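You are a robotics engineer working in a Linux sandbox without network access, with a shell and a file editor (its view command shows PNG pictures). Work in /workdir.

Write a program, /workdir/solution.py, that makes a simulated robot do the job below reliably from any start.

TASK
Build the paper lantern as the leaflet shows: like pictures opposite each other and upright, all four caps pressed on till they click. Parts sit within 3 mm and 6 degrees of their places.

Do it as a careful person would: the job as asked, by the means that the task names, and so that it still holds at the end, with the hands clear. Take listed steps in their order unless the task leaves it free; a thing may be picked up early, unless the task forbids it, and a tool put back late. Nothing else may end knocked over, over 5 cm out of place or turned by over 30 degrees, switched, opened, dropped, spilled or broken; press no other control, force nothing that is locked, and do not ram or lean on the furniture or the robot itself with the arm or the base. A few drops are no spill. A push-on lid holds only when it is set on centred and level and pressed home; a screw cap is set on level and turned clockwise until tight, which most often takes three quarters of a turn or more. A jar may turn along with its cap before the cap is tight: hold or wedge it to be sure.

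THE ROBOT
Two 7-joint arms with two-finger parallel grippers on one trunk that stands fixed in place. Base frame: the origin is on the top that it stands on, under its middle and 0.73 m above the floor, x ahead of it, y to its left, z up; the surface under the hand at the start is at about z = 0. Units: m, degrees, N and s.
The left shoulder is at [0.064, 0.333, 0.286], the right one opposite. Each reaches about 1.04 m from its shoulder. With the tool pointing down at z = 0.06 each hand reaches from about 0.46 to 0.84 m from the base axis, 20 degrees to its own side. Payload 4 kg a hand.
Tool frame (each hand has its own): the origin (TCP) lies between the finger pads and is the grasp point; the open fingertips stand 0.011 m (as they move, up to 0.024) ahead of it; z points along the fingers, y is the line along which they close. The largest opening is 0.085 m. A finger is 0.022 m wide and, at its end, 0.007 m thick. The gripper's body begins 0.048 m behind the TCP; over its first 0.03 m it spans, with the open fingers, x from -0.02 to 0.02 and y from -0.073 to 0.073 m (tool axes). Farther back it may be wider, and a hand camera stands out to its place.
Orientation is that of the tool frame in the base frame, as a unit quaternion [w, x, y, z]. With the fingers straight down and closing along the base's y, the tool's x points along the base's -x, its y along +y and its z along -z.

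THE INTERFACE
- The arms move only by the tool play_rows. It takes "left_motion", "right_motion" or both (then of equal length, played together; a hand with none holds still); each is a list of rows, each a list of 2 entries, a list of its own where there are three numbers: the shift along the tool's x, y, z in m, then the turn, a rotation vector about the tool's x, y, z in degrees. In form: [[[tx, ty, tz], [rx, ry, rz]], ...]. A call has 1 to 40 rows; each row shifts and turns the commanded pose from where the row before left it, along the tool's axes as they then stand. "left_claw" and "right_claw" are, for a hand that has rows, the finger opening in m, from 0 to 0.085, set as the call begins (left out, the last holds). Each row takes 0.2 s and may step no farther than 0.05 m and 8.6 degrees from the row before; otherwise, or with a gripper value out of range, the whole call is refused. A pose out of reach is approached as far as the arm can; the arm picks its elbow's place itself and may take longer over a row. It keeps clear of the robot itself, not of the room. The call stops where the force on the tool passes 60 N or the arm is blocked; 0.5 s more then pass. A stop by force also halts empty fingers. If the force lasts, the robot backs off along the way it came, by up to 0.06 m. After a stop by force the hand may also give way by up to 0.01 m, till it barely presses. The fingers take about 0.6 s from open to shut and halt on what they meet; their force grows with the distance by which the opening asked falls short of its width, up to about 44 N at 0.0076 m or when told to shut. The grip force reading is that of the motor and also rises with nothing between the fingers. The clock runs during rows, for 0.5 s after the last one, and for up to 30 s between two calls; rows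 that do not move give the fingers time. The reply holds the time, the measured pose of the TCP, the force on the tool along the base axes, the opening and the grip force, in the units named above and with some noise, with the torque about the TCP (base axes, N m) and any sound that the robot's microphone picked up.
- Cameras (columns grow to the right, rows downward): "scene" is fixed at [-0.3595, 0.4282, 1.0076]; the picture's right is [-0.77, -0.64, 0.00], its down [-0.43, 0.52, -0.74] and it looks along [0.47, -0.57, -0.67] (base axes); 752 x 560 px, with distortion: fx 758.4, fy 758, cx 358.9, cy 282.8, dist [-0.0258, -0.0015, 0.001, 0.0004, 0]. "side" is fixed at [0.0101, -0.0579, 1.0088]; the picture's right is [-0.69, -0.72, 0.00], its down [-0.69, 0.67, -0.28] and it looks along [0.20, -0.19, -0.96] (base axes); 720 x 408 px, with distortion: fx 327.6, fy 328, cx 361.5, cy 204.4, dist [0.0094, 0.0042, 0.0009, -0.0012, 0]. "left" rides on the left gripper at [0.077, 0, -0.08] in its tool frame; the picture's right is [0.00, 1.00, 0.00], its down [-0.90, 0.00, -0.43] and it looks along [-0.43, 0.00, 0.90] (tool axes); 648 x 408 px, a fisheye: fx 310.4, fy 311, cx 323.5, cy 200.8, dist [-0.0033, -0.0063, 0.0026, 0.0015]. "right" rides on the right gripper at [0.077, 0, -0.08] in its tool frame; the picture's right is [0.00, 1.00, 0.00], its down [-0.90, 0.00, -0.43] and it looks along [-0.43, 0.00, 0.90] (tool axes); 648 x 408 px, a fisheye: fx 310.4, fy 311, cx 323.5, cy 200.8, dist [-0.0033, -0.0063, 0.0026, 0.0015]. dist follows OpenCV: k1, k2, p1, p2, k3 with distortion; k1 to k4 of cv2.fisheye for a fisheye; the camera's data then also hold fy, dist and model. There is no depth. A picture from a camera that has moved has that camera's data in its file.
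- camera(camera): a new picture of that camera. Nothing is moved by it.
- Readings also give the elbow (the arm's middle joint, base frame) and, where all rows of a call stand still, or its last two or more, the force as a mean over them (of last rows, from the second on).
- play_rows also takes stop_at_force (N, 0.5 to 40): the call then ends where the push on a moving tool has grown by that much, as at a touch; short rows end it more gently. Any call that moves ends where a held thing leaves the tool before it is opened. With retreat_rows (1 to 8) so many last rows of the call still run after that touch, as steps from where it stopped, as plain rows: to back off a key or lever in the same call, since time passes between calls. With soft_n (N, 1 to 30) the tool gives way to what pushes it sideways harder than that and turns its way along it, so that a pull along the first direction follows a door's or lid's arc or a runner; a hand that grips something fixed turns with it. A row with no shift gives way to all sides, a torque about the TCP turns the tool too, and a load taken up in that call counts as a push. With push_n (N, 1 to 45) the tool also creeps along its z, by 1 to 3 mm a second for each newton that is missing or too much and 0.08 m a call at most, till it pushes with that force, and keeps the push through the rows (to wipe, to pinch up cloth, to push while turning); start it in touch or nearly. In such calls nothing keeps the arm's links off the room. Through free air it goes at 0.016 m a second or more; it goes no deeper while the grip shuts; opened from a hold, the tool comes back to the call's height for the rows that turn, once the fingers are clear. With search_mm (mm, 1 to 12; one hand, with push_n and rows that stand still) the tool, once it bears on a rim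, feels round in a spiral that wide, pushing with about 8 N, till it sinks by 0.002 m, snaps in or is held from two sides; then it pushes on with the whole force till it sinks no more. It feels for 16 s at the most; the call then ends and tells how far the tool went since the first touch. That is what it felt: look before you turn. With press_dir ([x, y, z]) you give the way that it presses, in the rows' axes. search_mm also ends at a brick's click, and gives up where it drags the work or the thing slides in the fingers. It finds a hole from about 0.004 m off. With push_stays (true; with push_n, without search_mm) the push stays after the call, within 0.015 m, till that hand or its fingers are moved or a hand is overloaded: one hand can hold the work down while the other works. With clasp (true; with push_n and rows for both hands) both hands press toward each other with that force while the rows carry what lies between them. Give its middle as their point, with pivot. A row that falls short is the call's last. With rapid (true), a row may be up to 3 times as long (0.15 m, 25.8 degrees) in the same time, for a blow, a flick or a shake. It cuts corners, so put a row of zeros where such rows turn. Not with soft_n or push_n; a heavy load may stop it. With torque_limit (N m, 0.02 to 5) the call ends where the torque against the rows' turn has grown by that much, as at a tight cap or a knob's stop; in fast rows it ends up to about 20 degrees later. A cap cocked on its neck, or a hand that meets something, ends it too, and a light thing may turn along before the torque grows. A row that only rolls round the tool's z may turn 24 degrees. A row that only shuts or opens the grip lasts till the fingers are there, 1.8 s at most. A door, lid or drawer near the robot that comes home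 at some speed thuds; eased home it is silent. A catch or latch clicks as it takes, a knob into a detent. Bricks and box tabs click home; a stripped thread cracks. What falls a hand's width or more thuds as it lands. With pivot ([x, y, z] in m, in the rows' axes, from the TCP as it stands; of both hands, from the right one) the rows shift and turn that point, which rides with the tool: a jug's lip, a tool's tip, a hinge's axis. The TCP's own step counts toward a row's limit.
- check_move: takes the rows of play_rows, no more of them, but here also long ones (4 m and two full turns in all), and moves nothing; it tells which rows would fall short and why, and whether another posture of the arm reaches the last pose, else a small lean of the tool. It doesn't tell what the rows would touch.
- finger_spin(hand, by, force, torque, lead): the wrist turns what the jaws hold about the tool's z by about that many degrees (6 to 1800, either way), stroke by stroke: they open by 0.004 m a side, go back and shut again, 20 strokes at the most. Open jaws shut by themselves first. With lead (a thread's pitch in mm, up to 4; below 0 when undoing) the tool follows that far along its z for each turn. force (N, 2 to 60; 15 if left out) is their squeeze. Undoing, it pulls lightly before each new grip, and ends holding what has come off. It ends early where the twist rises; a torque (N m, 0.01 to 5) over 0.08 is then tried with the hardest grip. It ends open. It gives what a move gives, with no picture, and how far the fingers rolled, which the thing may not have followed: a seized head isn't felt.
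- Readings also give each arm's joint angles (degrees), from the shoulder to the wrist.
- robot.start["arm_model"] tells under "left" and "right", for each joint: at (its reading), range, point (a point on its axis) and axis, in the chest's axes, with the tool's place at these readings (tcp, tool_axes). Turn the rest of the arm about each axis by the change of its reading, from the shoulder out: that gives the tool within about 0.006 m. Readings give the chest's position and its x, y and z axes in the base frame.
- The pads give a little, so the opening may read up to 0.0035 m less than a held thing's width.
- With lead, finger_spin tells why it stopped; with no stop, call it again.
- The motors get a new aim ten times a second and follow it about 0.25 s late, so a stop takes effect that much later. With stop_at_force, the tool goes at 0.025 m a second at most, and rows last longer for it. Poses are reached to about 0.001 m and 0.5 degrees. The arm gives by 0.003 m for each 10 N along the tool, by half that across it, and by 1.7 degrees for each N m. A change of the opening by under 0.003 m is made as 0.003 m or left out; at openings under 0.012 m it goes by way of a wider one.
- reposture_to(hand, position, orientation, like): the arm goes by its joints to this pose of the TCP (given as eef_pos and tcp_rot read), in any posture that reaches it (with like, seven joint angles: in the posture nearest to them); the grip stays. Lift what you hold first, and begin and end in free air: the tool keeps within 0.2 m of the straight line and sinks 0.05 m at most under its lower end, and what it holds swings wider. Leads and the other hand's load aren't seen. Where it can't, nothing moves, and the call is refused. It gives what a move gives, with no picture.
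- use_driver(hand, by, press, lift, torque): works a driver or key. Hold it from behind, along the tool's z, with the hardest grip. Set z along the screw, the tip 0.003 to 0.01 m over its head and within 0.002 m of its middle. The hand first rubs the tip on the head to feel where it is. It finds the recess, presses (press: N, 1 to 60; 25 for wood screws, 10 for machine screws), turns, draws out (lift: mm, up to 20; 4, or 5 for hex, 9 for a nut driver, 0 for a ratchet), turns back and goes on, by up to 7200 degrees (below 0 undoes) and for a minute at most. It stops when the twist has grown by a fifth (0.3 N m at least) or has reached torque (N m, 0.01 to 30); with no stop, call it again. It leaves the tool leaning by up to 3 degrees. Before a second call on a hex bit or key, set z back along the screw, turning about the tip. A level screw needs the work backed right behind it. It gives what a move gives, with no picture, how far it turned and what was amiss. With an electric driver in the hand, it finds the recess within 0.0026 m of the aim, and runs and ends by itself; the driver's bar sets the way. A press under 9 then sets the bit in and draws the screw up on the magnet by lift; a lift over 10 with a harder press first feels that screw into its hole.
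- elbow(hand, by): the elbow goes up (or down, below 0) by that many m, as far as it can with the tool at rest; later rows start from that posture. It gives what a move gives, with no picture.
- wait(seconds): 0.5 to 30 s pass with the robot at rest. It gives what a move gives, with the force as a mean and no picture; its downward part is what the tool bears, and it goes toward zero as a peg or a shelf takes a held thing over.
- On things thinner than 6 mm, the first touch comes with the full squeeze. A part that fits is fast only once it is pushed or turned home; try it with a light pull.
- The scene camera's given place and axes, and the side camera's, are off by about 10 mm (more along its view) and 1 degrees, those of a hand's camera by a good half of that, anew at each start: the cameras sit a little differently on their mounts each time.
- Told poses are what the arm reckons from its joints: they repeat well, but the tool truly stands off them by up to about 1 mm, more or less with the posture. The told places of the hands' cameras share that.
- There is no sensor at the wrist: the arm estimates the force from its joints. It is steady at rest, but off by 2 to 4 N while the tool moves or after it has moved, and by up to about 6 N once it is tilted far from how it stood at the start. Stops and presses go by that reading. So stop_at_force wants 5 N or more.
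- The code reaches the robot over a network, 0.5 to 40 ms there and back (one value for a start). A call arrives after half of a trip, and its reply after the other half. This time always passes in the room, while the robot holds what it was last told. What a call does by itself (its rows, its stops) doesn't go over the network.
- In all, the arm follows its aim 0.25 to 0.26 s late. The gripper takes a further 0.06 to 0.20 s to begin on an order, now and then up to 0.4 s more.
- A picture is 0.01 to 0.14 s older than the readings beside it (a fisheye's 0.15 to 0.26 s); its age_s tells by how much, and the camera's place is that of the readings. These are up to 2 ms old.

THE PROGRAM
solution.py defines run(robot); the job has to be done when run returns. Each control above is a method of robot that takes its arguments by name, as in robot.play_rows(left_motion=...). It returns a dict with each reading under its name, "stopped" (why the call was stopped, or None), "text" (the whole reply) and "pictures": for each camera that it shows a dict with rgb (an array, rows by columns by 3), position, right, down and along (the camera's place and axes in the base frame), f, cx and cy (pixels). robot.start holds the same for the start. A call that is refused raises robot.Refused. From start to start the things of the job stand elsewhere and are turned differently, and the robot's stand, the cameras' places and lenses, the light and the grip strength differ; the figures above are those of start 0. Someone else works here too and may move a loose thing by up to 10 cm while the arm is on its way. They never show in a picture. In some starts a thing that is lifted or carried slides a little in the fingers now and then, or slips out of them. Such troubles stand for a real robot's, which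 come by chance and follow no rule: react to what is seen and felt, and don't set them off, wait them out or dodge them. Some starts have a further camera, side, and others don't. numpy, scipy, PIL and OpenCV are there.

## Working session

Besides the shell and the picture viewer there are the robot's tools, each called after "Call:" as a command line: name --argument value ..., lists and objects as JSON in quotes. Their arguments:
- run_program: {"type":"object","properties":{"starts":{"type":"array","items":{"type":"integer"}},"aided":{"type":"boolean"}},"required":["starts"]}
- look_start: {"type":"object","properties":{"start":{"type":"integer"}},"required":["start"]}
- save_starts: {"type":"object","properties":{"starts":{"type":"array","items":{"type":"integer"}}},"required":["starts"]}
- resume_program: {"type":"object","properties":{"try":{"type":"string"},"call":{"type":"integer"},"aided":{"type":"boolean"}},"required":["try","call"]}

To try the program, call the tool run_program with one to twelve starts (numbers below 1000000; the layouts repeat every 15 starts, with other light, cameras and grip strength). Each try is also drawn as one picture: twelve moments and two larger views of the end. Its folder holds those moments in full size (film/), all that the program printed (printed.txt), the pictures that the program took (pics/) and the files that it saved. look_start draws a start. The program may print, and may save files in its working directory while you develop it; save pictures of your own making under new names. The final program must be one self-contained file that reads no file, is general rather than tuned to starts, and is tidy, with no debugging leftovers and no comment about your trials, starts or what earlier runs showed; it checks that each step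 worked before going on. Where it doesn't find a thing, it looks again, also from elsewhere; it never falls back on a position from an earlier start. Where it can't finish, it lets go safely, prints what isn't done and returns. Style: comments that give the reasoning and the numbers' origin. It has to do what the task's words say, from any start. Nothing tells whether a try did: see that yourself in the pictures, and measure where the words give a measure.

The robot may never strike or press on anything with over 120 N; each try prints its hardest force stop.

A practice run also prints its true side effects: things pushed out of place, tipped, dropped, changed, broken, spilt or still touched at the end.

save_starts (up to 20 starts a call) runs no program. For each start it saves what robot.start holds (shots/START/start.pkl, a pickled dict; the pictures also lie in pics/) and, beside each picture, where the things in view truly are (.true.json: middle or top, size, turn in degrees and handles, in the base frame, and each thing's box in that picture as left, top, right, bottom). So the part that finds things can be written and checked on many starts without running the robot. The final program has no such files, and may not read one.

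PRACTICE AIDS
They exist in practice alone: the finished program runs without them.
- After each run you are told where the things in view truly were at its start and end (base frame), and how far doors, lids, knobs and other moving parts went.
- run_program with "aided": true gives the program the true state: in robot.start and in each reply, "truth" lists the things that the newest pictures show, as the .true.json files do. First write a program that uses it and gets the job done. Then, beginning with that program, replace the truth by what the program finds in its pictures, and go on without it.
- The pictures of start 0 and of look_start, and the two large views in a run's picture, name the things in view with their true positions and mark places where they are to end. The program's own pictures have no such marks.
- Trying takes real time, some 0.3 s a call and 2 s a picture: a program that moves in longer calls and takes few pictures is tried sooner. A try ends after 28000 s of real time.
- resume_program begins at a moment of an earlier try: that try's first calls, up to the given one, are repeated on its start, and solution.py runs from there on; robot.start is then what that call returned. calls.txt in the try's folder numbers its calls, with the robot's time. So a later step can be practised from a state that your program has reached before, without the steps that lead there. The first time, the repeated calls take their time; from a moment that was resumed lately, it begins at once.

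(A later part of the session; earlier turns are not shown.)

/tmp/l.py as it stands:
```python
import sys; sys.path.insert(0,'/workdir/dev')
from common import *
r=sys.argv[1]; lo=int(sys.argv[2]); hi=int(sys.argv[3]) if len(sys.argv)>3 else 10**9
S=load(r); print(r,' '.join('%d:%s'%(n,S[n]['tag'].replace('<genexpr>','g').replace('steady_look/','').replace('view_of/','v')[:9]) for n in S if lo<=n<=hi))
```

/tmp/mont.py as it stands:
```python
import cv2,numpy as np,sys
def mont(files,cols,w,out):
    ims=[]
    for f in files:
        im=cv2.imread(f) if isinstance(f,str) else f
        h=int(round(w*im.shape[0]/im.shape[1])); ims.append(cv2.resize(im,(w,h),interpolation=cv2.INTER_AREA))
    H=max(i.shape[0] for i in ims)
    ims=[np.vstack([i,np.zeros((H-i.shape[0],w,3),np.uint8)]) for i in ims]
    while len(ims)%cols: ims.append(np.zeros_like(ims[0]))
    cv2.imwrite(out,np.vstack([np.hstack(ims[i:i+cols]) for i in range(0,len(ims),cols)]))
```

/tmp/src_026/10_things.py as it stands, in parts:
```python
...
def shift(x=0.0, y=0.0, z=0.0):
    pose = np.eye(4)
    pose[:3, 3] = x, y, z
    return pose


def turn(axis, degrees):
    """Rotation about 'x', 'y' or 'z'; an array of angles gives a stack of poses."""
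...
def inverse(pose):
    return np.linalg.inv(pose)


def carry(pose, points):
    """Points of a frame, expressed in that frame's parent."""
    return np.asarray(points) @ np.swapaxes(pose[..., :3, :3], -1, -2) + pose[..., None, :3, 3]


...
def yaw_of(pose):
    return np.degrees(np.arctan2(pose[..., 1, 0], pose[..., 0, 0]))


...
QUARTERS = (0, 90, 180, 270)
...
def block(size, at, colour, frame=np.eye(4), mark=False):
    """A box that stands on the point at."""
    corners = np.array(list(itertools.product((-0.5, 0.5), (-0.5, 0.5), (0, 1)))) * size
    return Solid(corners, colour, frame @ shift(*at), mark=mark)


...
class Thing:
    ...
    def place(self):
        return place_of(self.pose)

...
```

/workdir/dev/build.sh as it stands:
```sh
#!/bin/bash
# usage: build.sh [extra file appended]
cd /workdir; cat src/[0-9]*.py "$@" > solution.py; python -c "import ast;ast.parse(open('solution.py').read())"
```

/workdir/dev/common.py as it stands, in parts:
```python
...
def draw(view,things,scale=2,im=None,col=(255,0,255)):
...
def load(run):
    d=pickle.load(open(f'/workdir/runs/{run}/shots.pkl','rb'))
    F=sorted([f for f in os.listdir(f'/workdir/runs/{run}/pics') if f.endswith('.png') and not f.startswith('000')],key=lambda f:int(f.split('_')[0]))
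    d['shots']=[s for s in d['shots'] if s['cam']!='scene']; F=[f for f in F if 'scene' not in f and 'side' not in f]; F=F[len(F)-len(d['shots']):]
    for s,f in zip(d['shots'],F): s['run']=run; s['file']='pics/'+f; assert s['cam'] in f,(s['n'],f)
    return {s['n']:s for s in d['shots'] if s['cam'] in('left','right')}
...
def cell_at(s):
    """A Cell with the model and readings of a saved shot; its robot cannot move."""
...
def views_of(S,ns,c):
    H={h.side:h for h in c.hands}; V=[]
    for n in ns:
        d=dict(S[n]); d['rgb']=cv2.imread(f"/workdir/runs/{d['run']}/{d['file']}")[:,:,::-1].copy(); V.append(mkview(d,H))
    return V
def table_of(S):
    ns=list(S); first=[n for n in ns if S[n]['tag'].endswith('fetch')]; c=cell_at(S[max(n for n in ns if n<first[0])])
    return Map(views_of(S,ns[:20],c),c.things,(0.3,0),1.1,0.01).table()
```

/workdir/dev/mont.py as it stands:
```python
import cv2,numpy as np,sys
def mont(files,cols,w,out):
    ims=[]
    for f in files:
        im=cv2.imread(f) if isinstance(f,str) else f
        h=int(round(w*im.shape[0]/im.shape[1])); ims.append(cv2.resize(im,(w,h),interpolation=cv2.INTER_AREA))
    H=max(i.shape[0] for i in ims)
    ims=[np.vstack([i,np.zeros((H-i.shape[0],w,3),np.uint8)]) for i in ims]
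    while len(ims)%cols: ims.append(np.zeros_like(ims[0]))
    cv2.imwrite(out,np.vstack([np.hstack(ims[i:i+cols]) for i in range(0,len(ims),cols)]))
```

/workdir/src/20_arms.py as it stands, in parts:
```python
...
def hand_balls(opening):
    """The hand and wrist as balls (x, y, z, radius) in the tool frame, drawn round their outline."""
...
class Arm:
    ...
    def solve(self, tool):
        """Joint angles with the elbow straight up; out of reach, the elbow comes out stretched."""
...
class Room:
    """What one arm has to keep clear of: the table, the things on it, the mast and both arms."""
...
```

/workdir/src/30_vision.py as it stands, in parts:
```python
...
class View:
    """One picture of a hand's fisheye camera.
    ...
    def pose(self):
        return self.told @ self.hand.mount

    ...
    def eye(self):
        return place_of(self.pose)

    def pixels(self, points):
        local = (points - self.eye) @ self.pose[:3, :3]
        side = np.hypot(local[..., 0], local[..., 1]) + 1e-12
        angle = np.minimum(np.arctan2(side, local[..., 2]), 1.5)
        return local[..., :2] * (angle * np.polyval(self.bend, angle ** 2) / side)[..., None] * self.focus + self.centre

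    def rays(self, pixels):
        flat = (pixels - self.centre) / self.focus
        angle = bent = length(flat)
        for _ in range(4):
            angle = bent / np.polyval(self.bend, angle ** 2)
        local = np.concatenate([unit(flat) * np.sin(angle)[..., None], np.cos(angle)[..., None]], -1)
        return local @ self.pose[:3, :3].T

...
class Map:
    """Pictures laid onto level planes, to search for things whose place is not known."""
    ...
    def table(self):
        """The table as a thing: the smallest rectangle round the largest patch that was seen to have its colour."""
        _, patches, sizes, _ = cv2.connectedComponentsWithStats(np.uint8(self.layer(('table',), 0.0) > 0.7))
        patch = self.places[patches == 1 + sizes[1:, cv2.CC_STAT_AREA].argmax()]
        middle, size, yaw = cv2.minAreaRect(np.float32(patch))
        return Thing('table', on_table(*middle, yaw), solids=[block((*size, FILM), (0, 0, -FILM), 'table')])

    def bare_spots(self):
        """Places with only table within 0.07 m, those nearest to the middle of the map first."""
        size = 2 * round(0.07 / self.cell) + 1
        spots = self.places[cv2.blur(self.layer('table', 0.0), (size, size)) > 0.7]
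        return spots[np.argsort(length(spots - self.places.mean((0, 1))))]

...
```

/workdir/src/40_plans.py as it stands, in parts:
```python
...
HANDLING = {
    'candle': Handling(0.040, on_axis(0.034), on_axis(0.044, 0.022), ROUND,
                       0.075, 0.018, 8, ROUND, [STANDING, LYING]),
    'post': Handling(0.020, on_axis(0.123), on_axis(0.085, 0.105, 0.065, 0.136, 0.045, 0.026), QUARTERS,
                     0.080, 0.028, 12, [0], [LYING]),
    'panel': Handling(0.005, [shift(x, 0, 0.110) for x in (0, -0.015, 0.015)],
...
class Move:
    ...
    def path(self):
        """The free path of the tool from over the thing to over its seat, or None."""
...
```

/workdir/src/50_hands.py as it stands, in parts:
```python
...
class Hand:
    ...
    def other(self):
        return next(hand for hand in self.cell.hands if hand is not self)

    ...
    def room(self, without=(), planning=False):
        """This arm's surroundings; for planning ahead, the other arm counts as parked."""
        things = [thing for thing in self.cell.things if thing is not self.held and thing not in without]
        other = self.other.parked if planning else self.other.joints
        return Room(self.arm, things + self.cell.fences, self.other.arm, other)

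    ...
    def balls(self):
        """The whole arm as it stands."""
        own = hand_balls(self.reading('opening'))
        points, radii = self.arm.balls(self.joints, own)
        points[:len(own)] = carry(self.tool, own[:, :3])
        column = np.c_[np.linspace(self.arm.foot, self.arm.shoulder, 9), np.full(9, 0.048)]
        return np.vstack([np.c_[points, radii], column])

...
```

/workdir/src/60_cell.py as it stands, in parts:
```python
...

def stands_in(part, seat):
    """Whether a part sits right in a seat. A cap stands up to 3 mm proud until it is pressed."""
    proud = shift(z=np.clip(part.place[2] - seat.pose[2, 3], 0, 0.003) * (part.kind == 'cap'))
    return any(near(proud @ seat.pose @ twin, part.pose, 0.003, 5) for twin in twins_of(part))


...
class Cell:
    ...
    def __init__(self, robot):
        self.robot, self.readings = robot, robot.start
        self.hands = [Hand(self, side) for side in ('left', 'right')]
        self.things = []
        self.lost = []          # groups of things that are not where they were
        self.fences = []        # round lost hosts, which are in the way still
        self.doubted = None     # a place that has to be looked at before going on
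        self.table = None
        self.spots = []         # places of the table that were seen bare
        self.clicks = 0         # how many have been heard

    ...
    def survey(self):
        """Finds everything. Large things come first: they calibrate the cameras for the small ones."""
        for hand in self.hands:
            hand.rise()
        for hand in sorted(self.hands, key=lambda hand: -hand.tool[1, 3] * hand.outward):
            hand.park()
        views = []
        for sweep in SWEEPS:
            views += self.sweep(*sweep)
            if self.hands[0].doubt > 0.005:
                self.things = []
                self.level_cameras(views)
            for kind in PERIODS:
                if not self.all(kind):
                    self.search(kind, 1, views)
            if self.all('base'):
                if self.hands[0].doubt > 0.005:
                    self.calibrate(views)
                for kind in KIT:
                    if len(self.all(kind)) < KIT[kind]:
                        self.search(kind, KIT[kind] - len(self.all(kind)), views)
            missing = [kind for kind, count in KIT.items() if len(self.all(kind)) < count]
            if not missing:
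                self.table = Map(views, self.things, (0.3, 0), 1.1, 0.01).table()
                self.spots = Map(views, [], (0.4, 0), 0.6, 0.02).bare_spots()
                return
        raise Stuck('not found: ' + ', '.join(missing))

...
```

View /workdir/runs/029_start1002/film.png

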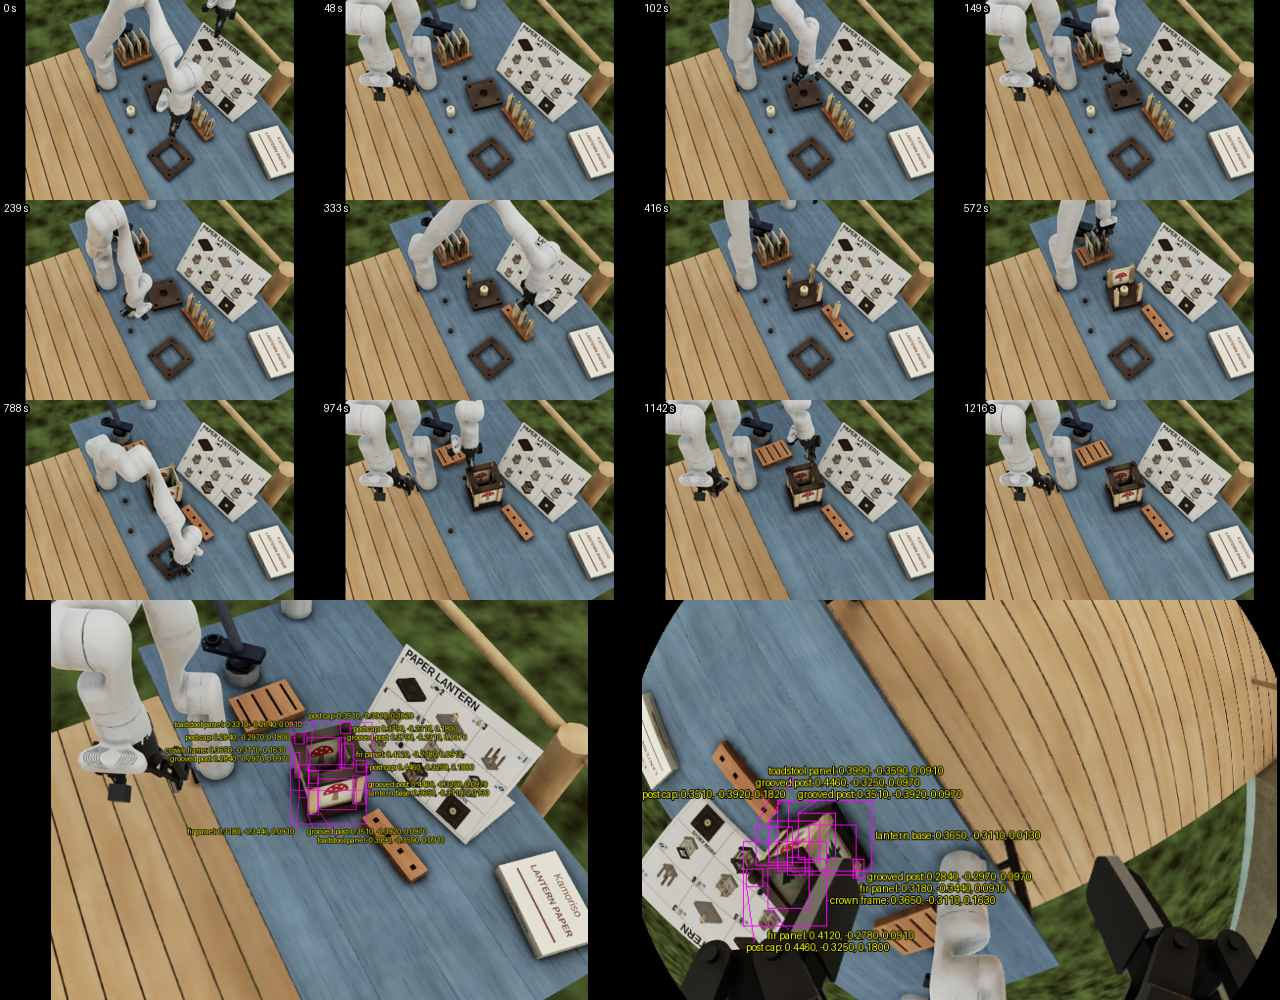

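```bash
cd /workdir; dev/build.sh; export OPENBLAS_NUM_THREADS=1; cat > /tmp/r1.py <<'E'
import sys; sys.path.insert(0,'/workdir/dev')
from common import *
S=load('029_start1002'); ns=list(S); tb=table_of(S); print(tb.place,yaw_of(tb.pose),tb.solids[0].half*2)
print('stop in table frame',carry(inverse(tb.pose),[(0.386,0.462,0.18)]))
c=cell_at(S[ns[25]]); V=views_of(S,ns[:4],c); ims=[]
for v in V:
    im=draw(v,[tb],1); uv=v.pixels(np.array([0.386,0.462,0.18])); cv2.circle(im,tuple(np.int32(uv).tolist()),6,(0,0,255),2); ims.append(im); print(v.eye)
cv2.imwrite('/tmp/v.png',np.vstack([np.hstack(ims[:2]),np.hstack(ims[2:])]))
E
python /tmp/r1.py
```

```text
[ 0.41 -0.23  0.  ] 45.0 [0.75 1.4  0.  ]
stop in table frame [[0.472 0.506 0.18 ]]
[ 0.187 -0.011  0.539]
[0.381 0.161 0.542]
[0.407 0.437 0.543]
[0.229 0.65  0.542]
```

View /tmp/v.png

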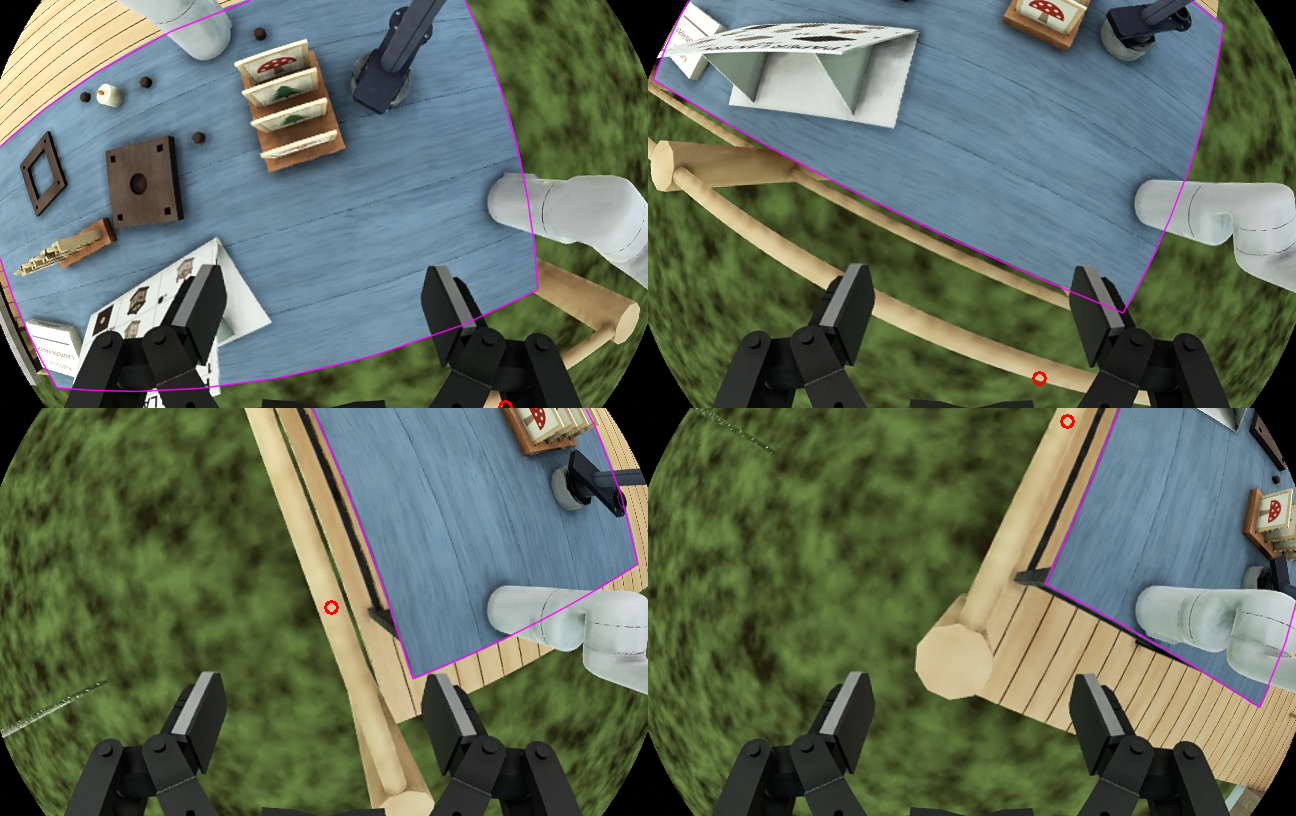

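```bash
cd /workdir; export OPENBLAS_NUM_THREADS=1; cat >> /tmp/r1.py <<'E'
def tri(obs):
    A=np.zeros((3,3)); b=np.zeros(3)
    for v,uv in obs:
        d=v.rays(np.array(uv,float)); P=np.eye(3)-np.outer(d,d); A+=P; b+=P@v.eye
    return np.linalg.solve(A,b)
p=tri([(V[0],(627,322)),(V[2],(405,402)),(V[3],(307,254))]); print('post top',p,carry(inverse(tb.pose),[p]))
p=tri([(V[0],(602,328)),(V[2],(395,385)),(V[3],(332,215))]); print('rail end',p,carry(inverse(tb.pose),[p]))
import glob
for d in sorted(glob.glob('runs/02[369]_*')):
    S=load(d[5:]); tb=table_of(S); c=cell_at(S[list(S)[30]])
    e=[(tb.solids[0].half[:2]-np.abs(carry(inverse(tb.pose),[t.place])[0,:2])).min() for t in c.things if t.kind in HANDLING]
    print(d,(tb.solids[0].half*2)[:2],tb.place[:2],'%.0f'%yaw_of(tb.pose),'nearest part to edge %.3f'%min(e),'feet',[(tb.solids[0].half[:2]-np.abs(carry(inverse(tb.pose),[h.arm.foot])[0,:2])).min().round(3) for h in c.hands])
E
python /tmp/r1.py | tail -24
```

```text
[0.407 0.437 0.543]
[0.229 0.65  0.542]
post top [0.14  0.704 0.167] [[0.47  0.851 0.167]]
rail end [0.175 0.667 0.147] [[0.468 0.801 0.147]]
runs/023_start32 [1.4   0.742] [0.298 0.332] 45 nearest part to edge 0.068 feet [np.float64(0.205), np.float64(0.063)]
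runs/023_start37 [1.39 0.74] [0.33  0.045] 90 nearest part to edge 0.101 feet [np.float64(0.1), np.float64(0.1)]
runs/023_start45 [1.39 0.74] [ 0.33  -0.255] 90 nearest part to edge 0.068 feet [np.float64(0.1), np.float64(0.1)]
runs/023_start46 [1.4  0.74] [ 0.33 -0.15] 90 nearest part to edge 0.089 feet [np.float64(0.1), np.float64(0.1)]
runs/023_start48 [1.39 0.75] [0.325 0.005] 90 nearest part to edge 0.060 feet [np.float64(0.11), np.float64(0.11)]
runs/023_start50 [1.407 0.742] [0.3   0.335] 45 nearest part to edge 0.045 feet [np.float64(0.205), np.float64(0.064)]
runs/023_start51 [1.39 0.74] [0.32  0.005] 90 nearest part to edge 0.030 feet [np.float64(0.11), np.float64(0.11)]
runs/023_start52 [1.39 0.73] [0.325 0.045] 90 nearest part to edge 0.102 feet [np.float64(0.1), np.float64(0.1)]
runs/026_start60 [1.4  0.73] [ 0.325 -0.25 ] 90 nearest part to edge 0.066 feet [np.float64(0.1), np.float64(0.1)]
runs/026_start61 [1.4  0.74] [ 0.33 -0.15] 90 nearest part to edge 0.088 feet [np.float64(0.1), np.float64(0.1)]
runs/026_start62 [1.407 0.742] [0.3   0.335] 45 nearest part to edge 0.069 feet [np.float64(0.205), np.float64(0.064)]
runs/026_start63 [0.742 1.4  ] [0.326 0.003] 0 nearest part to edge 0.057 feet [np.float64(0.108), np.float64(0.103)]
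runs/026_start64 [0.74 1.39] [ 0.23  -0.255] 0 nearest part to edge 0.032 feet [np.float64(0.11), np.float64(0.2)]
runs/026_start65 [1.407 0.742] [0.3   0.335] 45 nearest part to edge 0.045 feet [np.float64(0.205), np.float64(0.064)]
runs/026_start66 [0.741 1.385] [0.326 0.   ] 0 nearest part to edge 0.036 feet [np.float64(0.107), np.float64(0.103)]
runs/026_start67 [1.4  0.74] [0.33 0.05] 90 nearest part to edge 0.103 feet [np.float64(0.1), np.float64(0.1)]
runs/029_start1001 [0.742 1.393] [ 0.3   -0.335] 45 nearest part to edge 0.021 feet [np.float64(0.056), np.float64(0.205)]
runs/029_start1002 [0.75 1.4 ] [ 0.41 -0.23] 45 nearest part to edge 0.047 feet [np.float64(0.056), np.float64(0.056)]
runs/029_start1005 [1.39 0.74] [ 0.33  -0.255] 90 nearest part to edge 0.068 feet [np.float64(0.1), np.float64(0.1)]
runs/029_start1006 [1.4  0.74] [ 0.33 -0.15] 90 nearest part to edge 0.088 feet [np.float64(0.1), np.float64(0.1)]
```

```bash
cd /workdir; export OPENBLAS_NUM_THREADS=1; python - <<'E'
import sys; sys.path.insert(0,'dev'); from ed import *
sub(C,"""        self.table = None
""","""        self.table = None
        self.border = []        # round the table: what stands beyond it is not known
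""")
sub(C,"""                self.spots = Map(views, [], (0.4, 0), 0.6, 0.02).bare_spots()
""","""                self.border = [border_of(self.table)]
                self.spots = Map(views, [], (0.4, 0), 0.6, 0.02).bare_spots()
""")
sub(C,"""def stands_in(part, seat):""","""def border_of(table):
    \"\"\"The space beyond the table's edges, up to the height of a railing. A hand may overhang an edge by 0.05 m.\"\"\"
    reach = table.solids[0].half[:2] + 0.05
    return Thing('border', table.pose, solids=[block((1, 3, 0.2), (reach[n % 2] + 0.5, 0, 0), 'table', turn('z', yaw))
                                               for n, yaw in enumerate(QUARTERS)])


def stands_in(part, seat):""")
sub(H,"things + self.cell.fences, self.other.arm","things + self.cell.fences + self.cell.border, self.other.arm")
E
dev/build.sh
cat >> dev/common.py <<'E'
def plain_views(run,lo,hi,c):
    """Views of a run without trace: the arm is reckoned from the camera's pose."""
    V=[]
    for f in sorted(glob.glob(f'/workdir/runs/{run}/pics/*.json'),key=lambda f:int(os.path.basename(f).split('_')[0])):
        n,side=os.path.basename(f)[:-5].split('_')[:2]
        if lo<=int(n)<=hi and side in('left','right'):
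            d=json.load(open(f)); d['rgb']=cv2.imread(f[:-5]+'.png')[:,:,::-1].copy(); h=[h for h in c.hands if h.side==side][0]
            cam=shift(*d['position']); cam[:3,:3]=np.array([d['right'],d['down'],d['along']]).T
            rel=shift(0.077,0,-0.08); a=np.radians(25.5); rel[:3,:3]=np.array([[0,1,0],[-np.cos(a),0,-np.sin(a)],[-np.sin(a),0,np.cos(a)]]).T
            tool=cam@inverse(rel); B=[]
            for x in c.hands:
                hb=hand_balls(0.085); p,r=x.arm.balls(x.arm.solve(tool) if x is h else x.parked,hb); B+=[np.c_[p,r],np.c_[np.linspace(x.arm.foot,x.arm.shoulder,8),np.full(8,0.05)]]
            for a,b,r in Room.MAST: B.append(np.c_[np.linspace(a,b,25),np.full(25,r)])
            v=View(d,h,np.vstack(B)); v.n=int(n); V.append(v)
    return V
E
ls runs/028_start1001/pics/*.png | sed 's/.*\///' | sort -n | tail -60 | tr '\n' ' '; python /tmp/l.py 029_start1001 520 700; grep -n "MOVE" runs/029_start1001/printed.txt | cut -c1-120 | tail -8;  tail -190 runs/028_start1001/calls.txt | awk '{printf $1":"substr($4,1,3)" "}' | cut -c1-900
```

```text
509_right.png 513_right.png 517_right.png 521_right.png 537_right.png 541_right.png 569_right.png 573_right.png 577_right.png 589_right.png 593_right.png 621_right.png 625_right.png 629_right.png 644_right.png 653_right.png 660_right.png 664_right.png 673_left.png 681_left.png 685_left.png 689_left.png 693_left.png 697_left.png 701_left.png 705_left.png 710_right.png 716_right.png 720_right.png 724_right.png 730_left.png 738_left.png 742_left.png 746_left.png 750_left.png 754_left.png 758_left.png 762_left.png 767_right.png 771_right.png 775_right.png 780_right.png 786_left.png 793_left.png 798_left.png 802_left.png 806_left.png 810_left.png 814_left.png 818_left.png 823_left.png 828_right.png 833_right.png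 837_right.png 842_right.png 846_right.png 851_left.png 855_left.png 860_left.png 867_left.png 029_start1001 521:look_at_h 525:look_at_h 552:check_par 556:view_of 564:fetch 579:look_at_h 583:look_at_h 594:check_par 598:view_of 603:fetch 618:look_at_h 622:look_at_h 635:check_par 642:view_of 662:fetch 677:look_at_h 681:look_at_h 694:check_par
76:MOVE [401] t=561 right panel [ 0.474 -0.492  0.006] to base cost 4 lean 0/0 cpu 0.8
85:MOVE [451] t=619 right panel [ 0.535 -0.426  0.006] to base cost 2 lean 0/0 cpu 0.5
93:MOVE [508] t=685 right panel [ 0.504 -0.46   0.006] to base cost 2 lean 0/0 cpu 0.3
101:MOVE [556] t=742 right crown [0.284 0.044 0.   ] to base cost 3 lean 0/0 cpu 5.4
108:MOVE [598] t=802 right cap [ 0.323 -0.404  0.   ] to base cost 82 lean 30/30 cpu 21.5
116:MOVE [658] t=901 right cap [ 0.427 -0.059 -0.   ] to base cost 1 lean 0/0 cpu 2.1
124:MOVE [718] t=970 right cap [ 0.535 -0.127  0.   ] to base cost 1 lean 0/0 cpu 1.4
132:MOVE [771] t=1028 right cap [ 0.643 -0.182  0.   ] to base cost 1 lean 0/0 cpu 1.5
628:rep 629:che 630:pla 631:pla 632:cam 633:che 634:pla 635:pla 636:cam 637:che 638:pla 639:pla 640:cam 641:che 642:pla 643:pla 644:cam 645:che 646:pla 647:pla 648:cam 649:che 650:pla 651:pla 652:cam 653:che 654:pla 655:pla 656:cam 657:rep 658:che 659:pla 660:pla 661:cam 662:rep 663:che 664:pla 665:pla 666:cam 667:che 668:pla 669:pla 670:cam 671:che 672:pla 673:pla 674:cam 675:rep 676:che 677:pla 678:pla 679:pla 680:cam 681:che 682:pla 683:rep 684:che 685:pla 686:pla 687:cam 688:che 689:pla 690:pla 691:cam 692:che 693:pla 694:pla 695:cam 696:che 697:pla 698:pla 699:cam 700:che 701:pla 702:pla 703:cam 704:che 705:pla 706:pla 707:cam 708:che 709:pla 710:pla 711:cam 712:rep 713:che 714:pla 715:pla 716:cam 717:che 718:pla 719:pla 720:cam 721:che 722:pla 723:pla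 724:cam 725:che 726:pla 727:pla 728:cam 729:rep 730:che 731:pla 732:pla 733:pla 734:cam 735:che 736:pla 737:rep 738:che 739:pla 740:
```

```bash
cd /workdir && ls && wc -l src/*.py && ls runs | tail -20 && cat dev/build.sh && cat dev/common.py
```

```text
dev
log.txt
pics
runs
shots
solution.py
src
start0
   287 src/10_things.py
   247 src/20_arms.py
   451 src/30_vision.py
   207 src/40_plans.py
   264 src/50_hands.py
   414 src/60_cell.py
   355 src/70_job.py
  2225 total
026_start61
026_start62
026_start63
026_start64
026_start65
026_start66
026_start67
027_start3
028_start1000
028_start1001
028_start1002
028_start1003
028_start1004
028_start1005
028_start1006
028_start1007
029_start1001
029_start1002
029_start1005
029_start1006
#!/bin/bash
# usage: build.sh [extra file appended]
cd /workdir; cat src/[0-9]*.py "$@" > solution.py; python -c "import ast;ast.parse(open('solution.py').read())"
import sys,pickle,json,glob,time,os; sys.path.insert(0,'/workdir'); sys.path.insert(0,'/workdir/dev')
from solution import *
from mont import mont
np.set_printoptions(precision=3,suppress=True,linewidth=200)
NAMES={'lantern base':'base','battery candle':'candle','grooved post':'post','toadstool panel':'panel','fir panel':'panel','crown frame':'crown','post cap':'cap','panel rack':'panel rack','paper lantern leaflet':'leaflet'}
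def truth_things(L,racks=True):
    T=[]
    for t in L:
        k=NAMES.get(t['name'])
        if not k: continue
        c=t['centre']; th=Thing(k,on_table(c[0],c[1],t['yaw'],c[2]-t['size'][2]/2 if k in('post','panel') or c[2]>0.04 and k!='leaflet' else 0))
        if k=='panel': th.picture=t['name'].split()[0]
        T.append(th)
    P=[t for t in T if t.kind=='post']
    if racks and len(P)==4:
        xy=np.array([p.place[:2] for p in P]); d=np.linalg.svd(xy-xy.mean(0))[2][0]
        T.append(Thing('post rack',on_table(*xy.mean(0),np.degrees(np.arctan2(d[1],d[0])))))
    return T
def seat_up(T):
    for t in T:
        R=[r for r in T if r.kind==t.kind+' rack']
        if R: t.seat=Seat(R[0],inverse(R[0].pose)@t.pose,SEATS[R[0].kind][t.kind][1])
    return T
def layout(s):
    seen={}
    files=[f for ss in range(s%15,60,15) for f in glob.glob(f'/workdir/shots/{ss}/pics/*.true.json')]
    L=[t for f in files for t in json.load(open(f))['things']]
    for f in glob.glob('/workdir/dev/extra_truth/%d_*.json'%(s%15)): L+=json.load(open(f))
    for t in L:
        if not any(k[0]==t['name'] and np.linalg.norm(np.array(k[1])-t['centre'])<0.01 for k in seen): seen[(t['name'],tuple(t['centre']))]=t
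    return truth_things(list(seen.values()))
def draw(view,things,scale=2,im=None,col=(255,0,255)):
    if im is None: im=cv2.resize(view.rgb,None,fx=scale,fy=scale,interpolation=cv2.INTER_CUBIC)[:,:,::-1].copy()
    for th in things:
        for s in th.solids:
            P=carry(th.pose,s.points); eye=place_of(view.pose); d=unit(P.mean(0)-eye); a=unit(np.cross(d,[0.3,0.5,0.8])); b=np.cross(d,a)
            r=P-eye; z=r@d
            if z.min()<=0.001: continue
            h=ConvexHull(np.c_[r@a/z,r@b/z]).vertices
            for i,j in zip(h,np.roll(h,1)):
                uv=view.pixels(np.linspace(P[i],P[j],8)); cv2.polylines(im,[np.int32(((uv+.5)*scale-.5)*16)],False,col,1,cv2.LINE_AA,4)
    return im
_m=pickle.load(open('/workdir/shots/0/start.pkl','rb'))
ARMS={k:Arm(_m['arm_model'][k],np.array(_m['chest position'])) for k in('left','right')}
class FakeHand:
    def __init__(s): s.mount=np.eye(4); s.doubt=0.007
def tool_of(st,h):
    w,x,y,z=st[h+'_tcp_rot']; T=shift(*st[h+'_eef_pos']); T[:3,:3]=Rotation.from_quat([x,y,z,w]).as_matrix(); return T
def mkview(d,hands):
    h=d['cam']; st=d['state']; B=[]
    for k,a in ARMS.items():
        hb=hand_balls(st[k+'_opening']); p,r=a.balls(np.array(st[k+'_joint angles'])*a.signs,hb); p[:len(hb)]=carry(tool_of(st,k),hb[:,:3])
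        B+=[np.c_[p,r],np.c_[np.linspace(a.foot,a.shoulder,8),np.full(8,0.05)]]
    for a,b,r in Room.MAST: B.append(np.c_[np.linspace(a,b,25),np.full(25,r)])
    return View(d,hands[h],np.vstack(B))
def classim(v):
    C={'table':(255,128,0),'brown':(0,0,255),'orange':(0,200,255),'wood':(0,255,0),'white':(255,0,255)}
    im=sum(v.colour(k)[...,None]/255*np.array(c) for k,c in C.items())
    return np.uint8(np.clip(im,0,255)*(0.3+0.7*v.clear[...,None]/255))
def full_layout(s):
    T=layout(s)
    if not any(t.kind=='panel rack' for t in T):
        P=[t for t in T if t.kind=='panel']; c=np.mean([p.place for p in P],0); T.append(Thing('panel rack',on_table(c[0],c[1],yaw_of(P[0].pose))))
    return seat_up(T)
PARK={'left':np.array([70,5,0,75,0,100,0.]),'right':np.array([-70,5,0,75,0,100,0.])}

class PlanHand:
    def __init__(s,side,T): s.side=side; s.arm=ARMS[side]; s.T=T; s.held=None; s.avoids=lambda t:False
    def room(s,without=(),planning=True):
        o='left' if s.side=='right' else 'right'; P={'left':np.array([75,5,0,75,0,100,0.]),'right':np.array([-75,5,0,75,0,100,0.])}
        return Room(s.arm,[t for t in s.T if t not in without],ARMS[o],P[o])
def load(run):
    d=pickle.load(open(f'/workdir/runs/{run}/shots.pkl','rb'))
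    F=sorted([f for f in os.listdir(f'/workdir/runs/{run}/pics') if f.endswith('.png') and not f.startswith('000')],key=lambda f:int(f.split('_')[0]))
    d['shots']=[s for s in d['shots'] if s['cam']!='scene']; F=[f for f in F if 'scene' not in f and 'side' not in f]; F=F[len(F)-len(d['shots']):]
    for s,f in zip(d['shots'],F): s['run']=run; s['file']='pics/'+f; assert s['cam'] in f,(s['n'],f)
    return {s['n']:s for s in d['shots'] if s['cam'] in('left','right')}
def shot(s):
    H={k:FakeHand() for k in('left','right')}
    for k,m in zip(H,s['mounts']): H[k].mount=m.copy(); H[k].doubt=0.003
    d=dict(s); d['rgb']=cv2.imread(f"/workdir/runs/{s['run']}/{s['file']}")[:,:,::-1].copy()
    T=[]
    for k,p,pic,host in s['things']: t=Thing(k,p.copy()); t.picture=pic; T.append(t)
    for t,x in zip(T,s['things']):
        if x[3] is not None: t.seat=Seat(T[x[3]],inverse(T[x[3]].pose)@t.pose,0.014)
    return mkview(d,H),T
def dots(view,group,things,im,scale=2):
    p,n,c=outline(view,group,things)
    if len(p):
        off,st=edges(view,p,n,c,3); met=((st>0.2)&(np.abs(off)<1.3)).any(1)
        for uv,m in zip(view.pixels(p),met): cv2.circle(im,tuple(np.int32((uv+.5)*scale-.5).tolist()),1,(0,255,0) if m else (0,0,255),-1)
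    return im
def cell_at(s):
    """A Cell with the model and readings of a saved shot; its robot cannot move."""
    class R: pass
    r=R(); r.start=dict(_m); r.start.update(s['state']); r.Refused=RuntimeError
    c=Cell(r); v,T=shot(s); c.things=T
    for h,m,k in zip(c.hands,s['mounts'],s['held']):
        h.mount=m.copy(); h.doubt=0.003
        if k is not None: h.held=T[k]; h.grip=inverse(T[k].pose)@h.tool
    for t in T:
        if t.host is not None: t.seat=c.seat_of(t) or t.seat
        t.strayed=t.pose[2,2]<0.95
    g=np.array([(x,y) for x in np.arange(0.1,0.6,0.02) for y in np.arange(-0.6,0.6,0.02)]); c.spots=g[np.argsort(length(g-(0.4,0)))]
    return c
def views_of(S,ns,c):
    H={h.side:h for h in c.hands}; V=[]
    for n in ns:
        d=dict(S[n]); d['rgb']=cv2.imread(f"/workdir/runs/{d['run']}/{d['file']}")[:,:,::-1].copy(); V.append(mkview(d,H))
    return V
def table_of(S):
    ns=list(S); first=[n for n in ns if S[n]['tag'].endswith('fetch')]; c=cell_at(S[max(n for n in ns if n<first[0])])
    return Map(views_of(S,ns[:20],c),c.things,(0.3,0),1.1,0.01).table()
def plain_views(run,lo,hi,c):
    """Views of a run without trace: the arm is reckoned from the camera's pose."""
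    V=[]
    for f in sorted(glob.glob(f'/workdir/runs/{run}/pics/*.json'),key=lambda f:int(os.path.basename(f).split('_')[0])):
        n,side=os.path.basename(f)[:-5].split('_')[:2]
        if lo<=int(n)<=hi and side in('left','right'):
            d=json.load(open(f)); d['rgb']=cv2.imread(f[:-5]+'.png')[:,:,::-1].copy(); h=[h for h in c.hands if h.side==side][0]
            cam=shift(*d['position']); cam[:3,:3]=np.array([d['right'],d['down'],d['along']]).T
            rel=shift(0.077,0,-0.08); a=np.radians(25.5); rel[:3,:3]=np.array([[0,1,0],[-np.cos(a),0,-np.sin(a)],[-np.sin(a),0,np.cos(a)]]).T
            tool=cam@inverse(rel); B=[]
            for x in c.hands:
                hb=hand_balls(0.085); p,r=x.arm.balls(x.arm.solve(tool) if x is h else x.parked,hb); B+=[np.c_[p,r],np.c_[np.linspace(x.arm.foot,x.arm.shoulder,8),np.full(8,0.05)]]
            for a,b,r in Room.MAST: B.append(np.c_[np.linspace(a,b,25),np.full(25,r)])
            v=View(d,h,np.vstack(B)); v.n=int(n); V.append(v)
    return V
```

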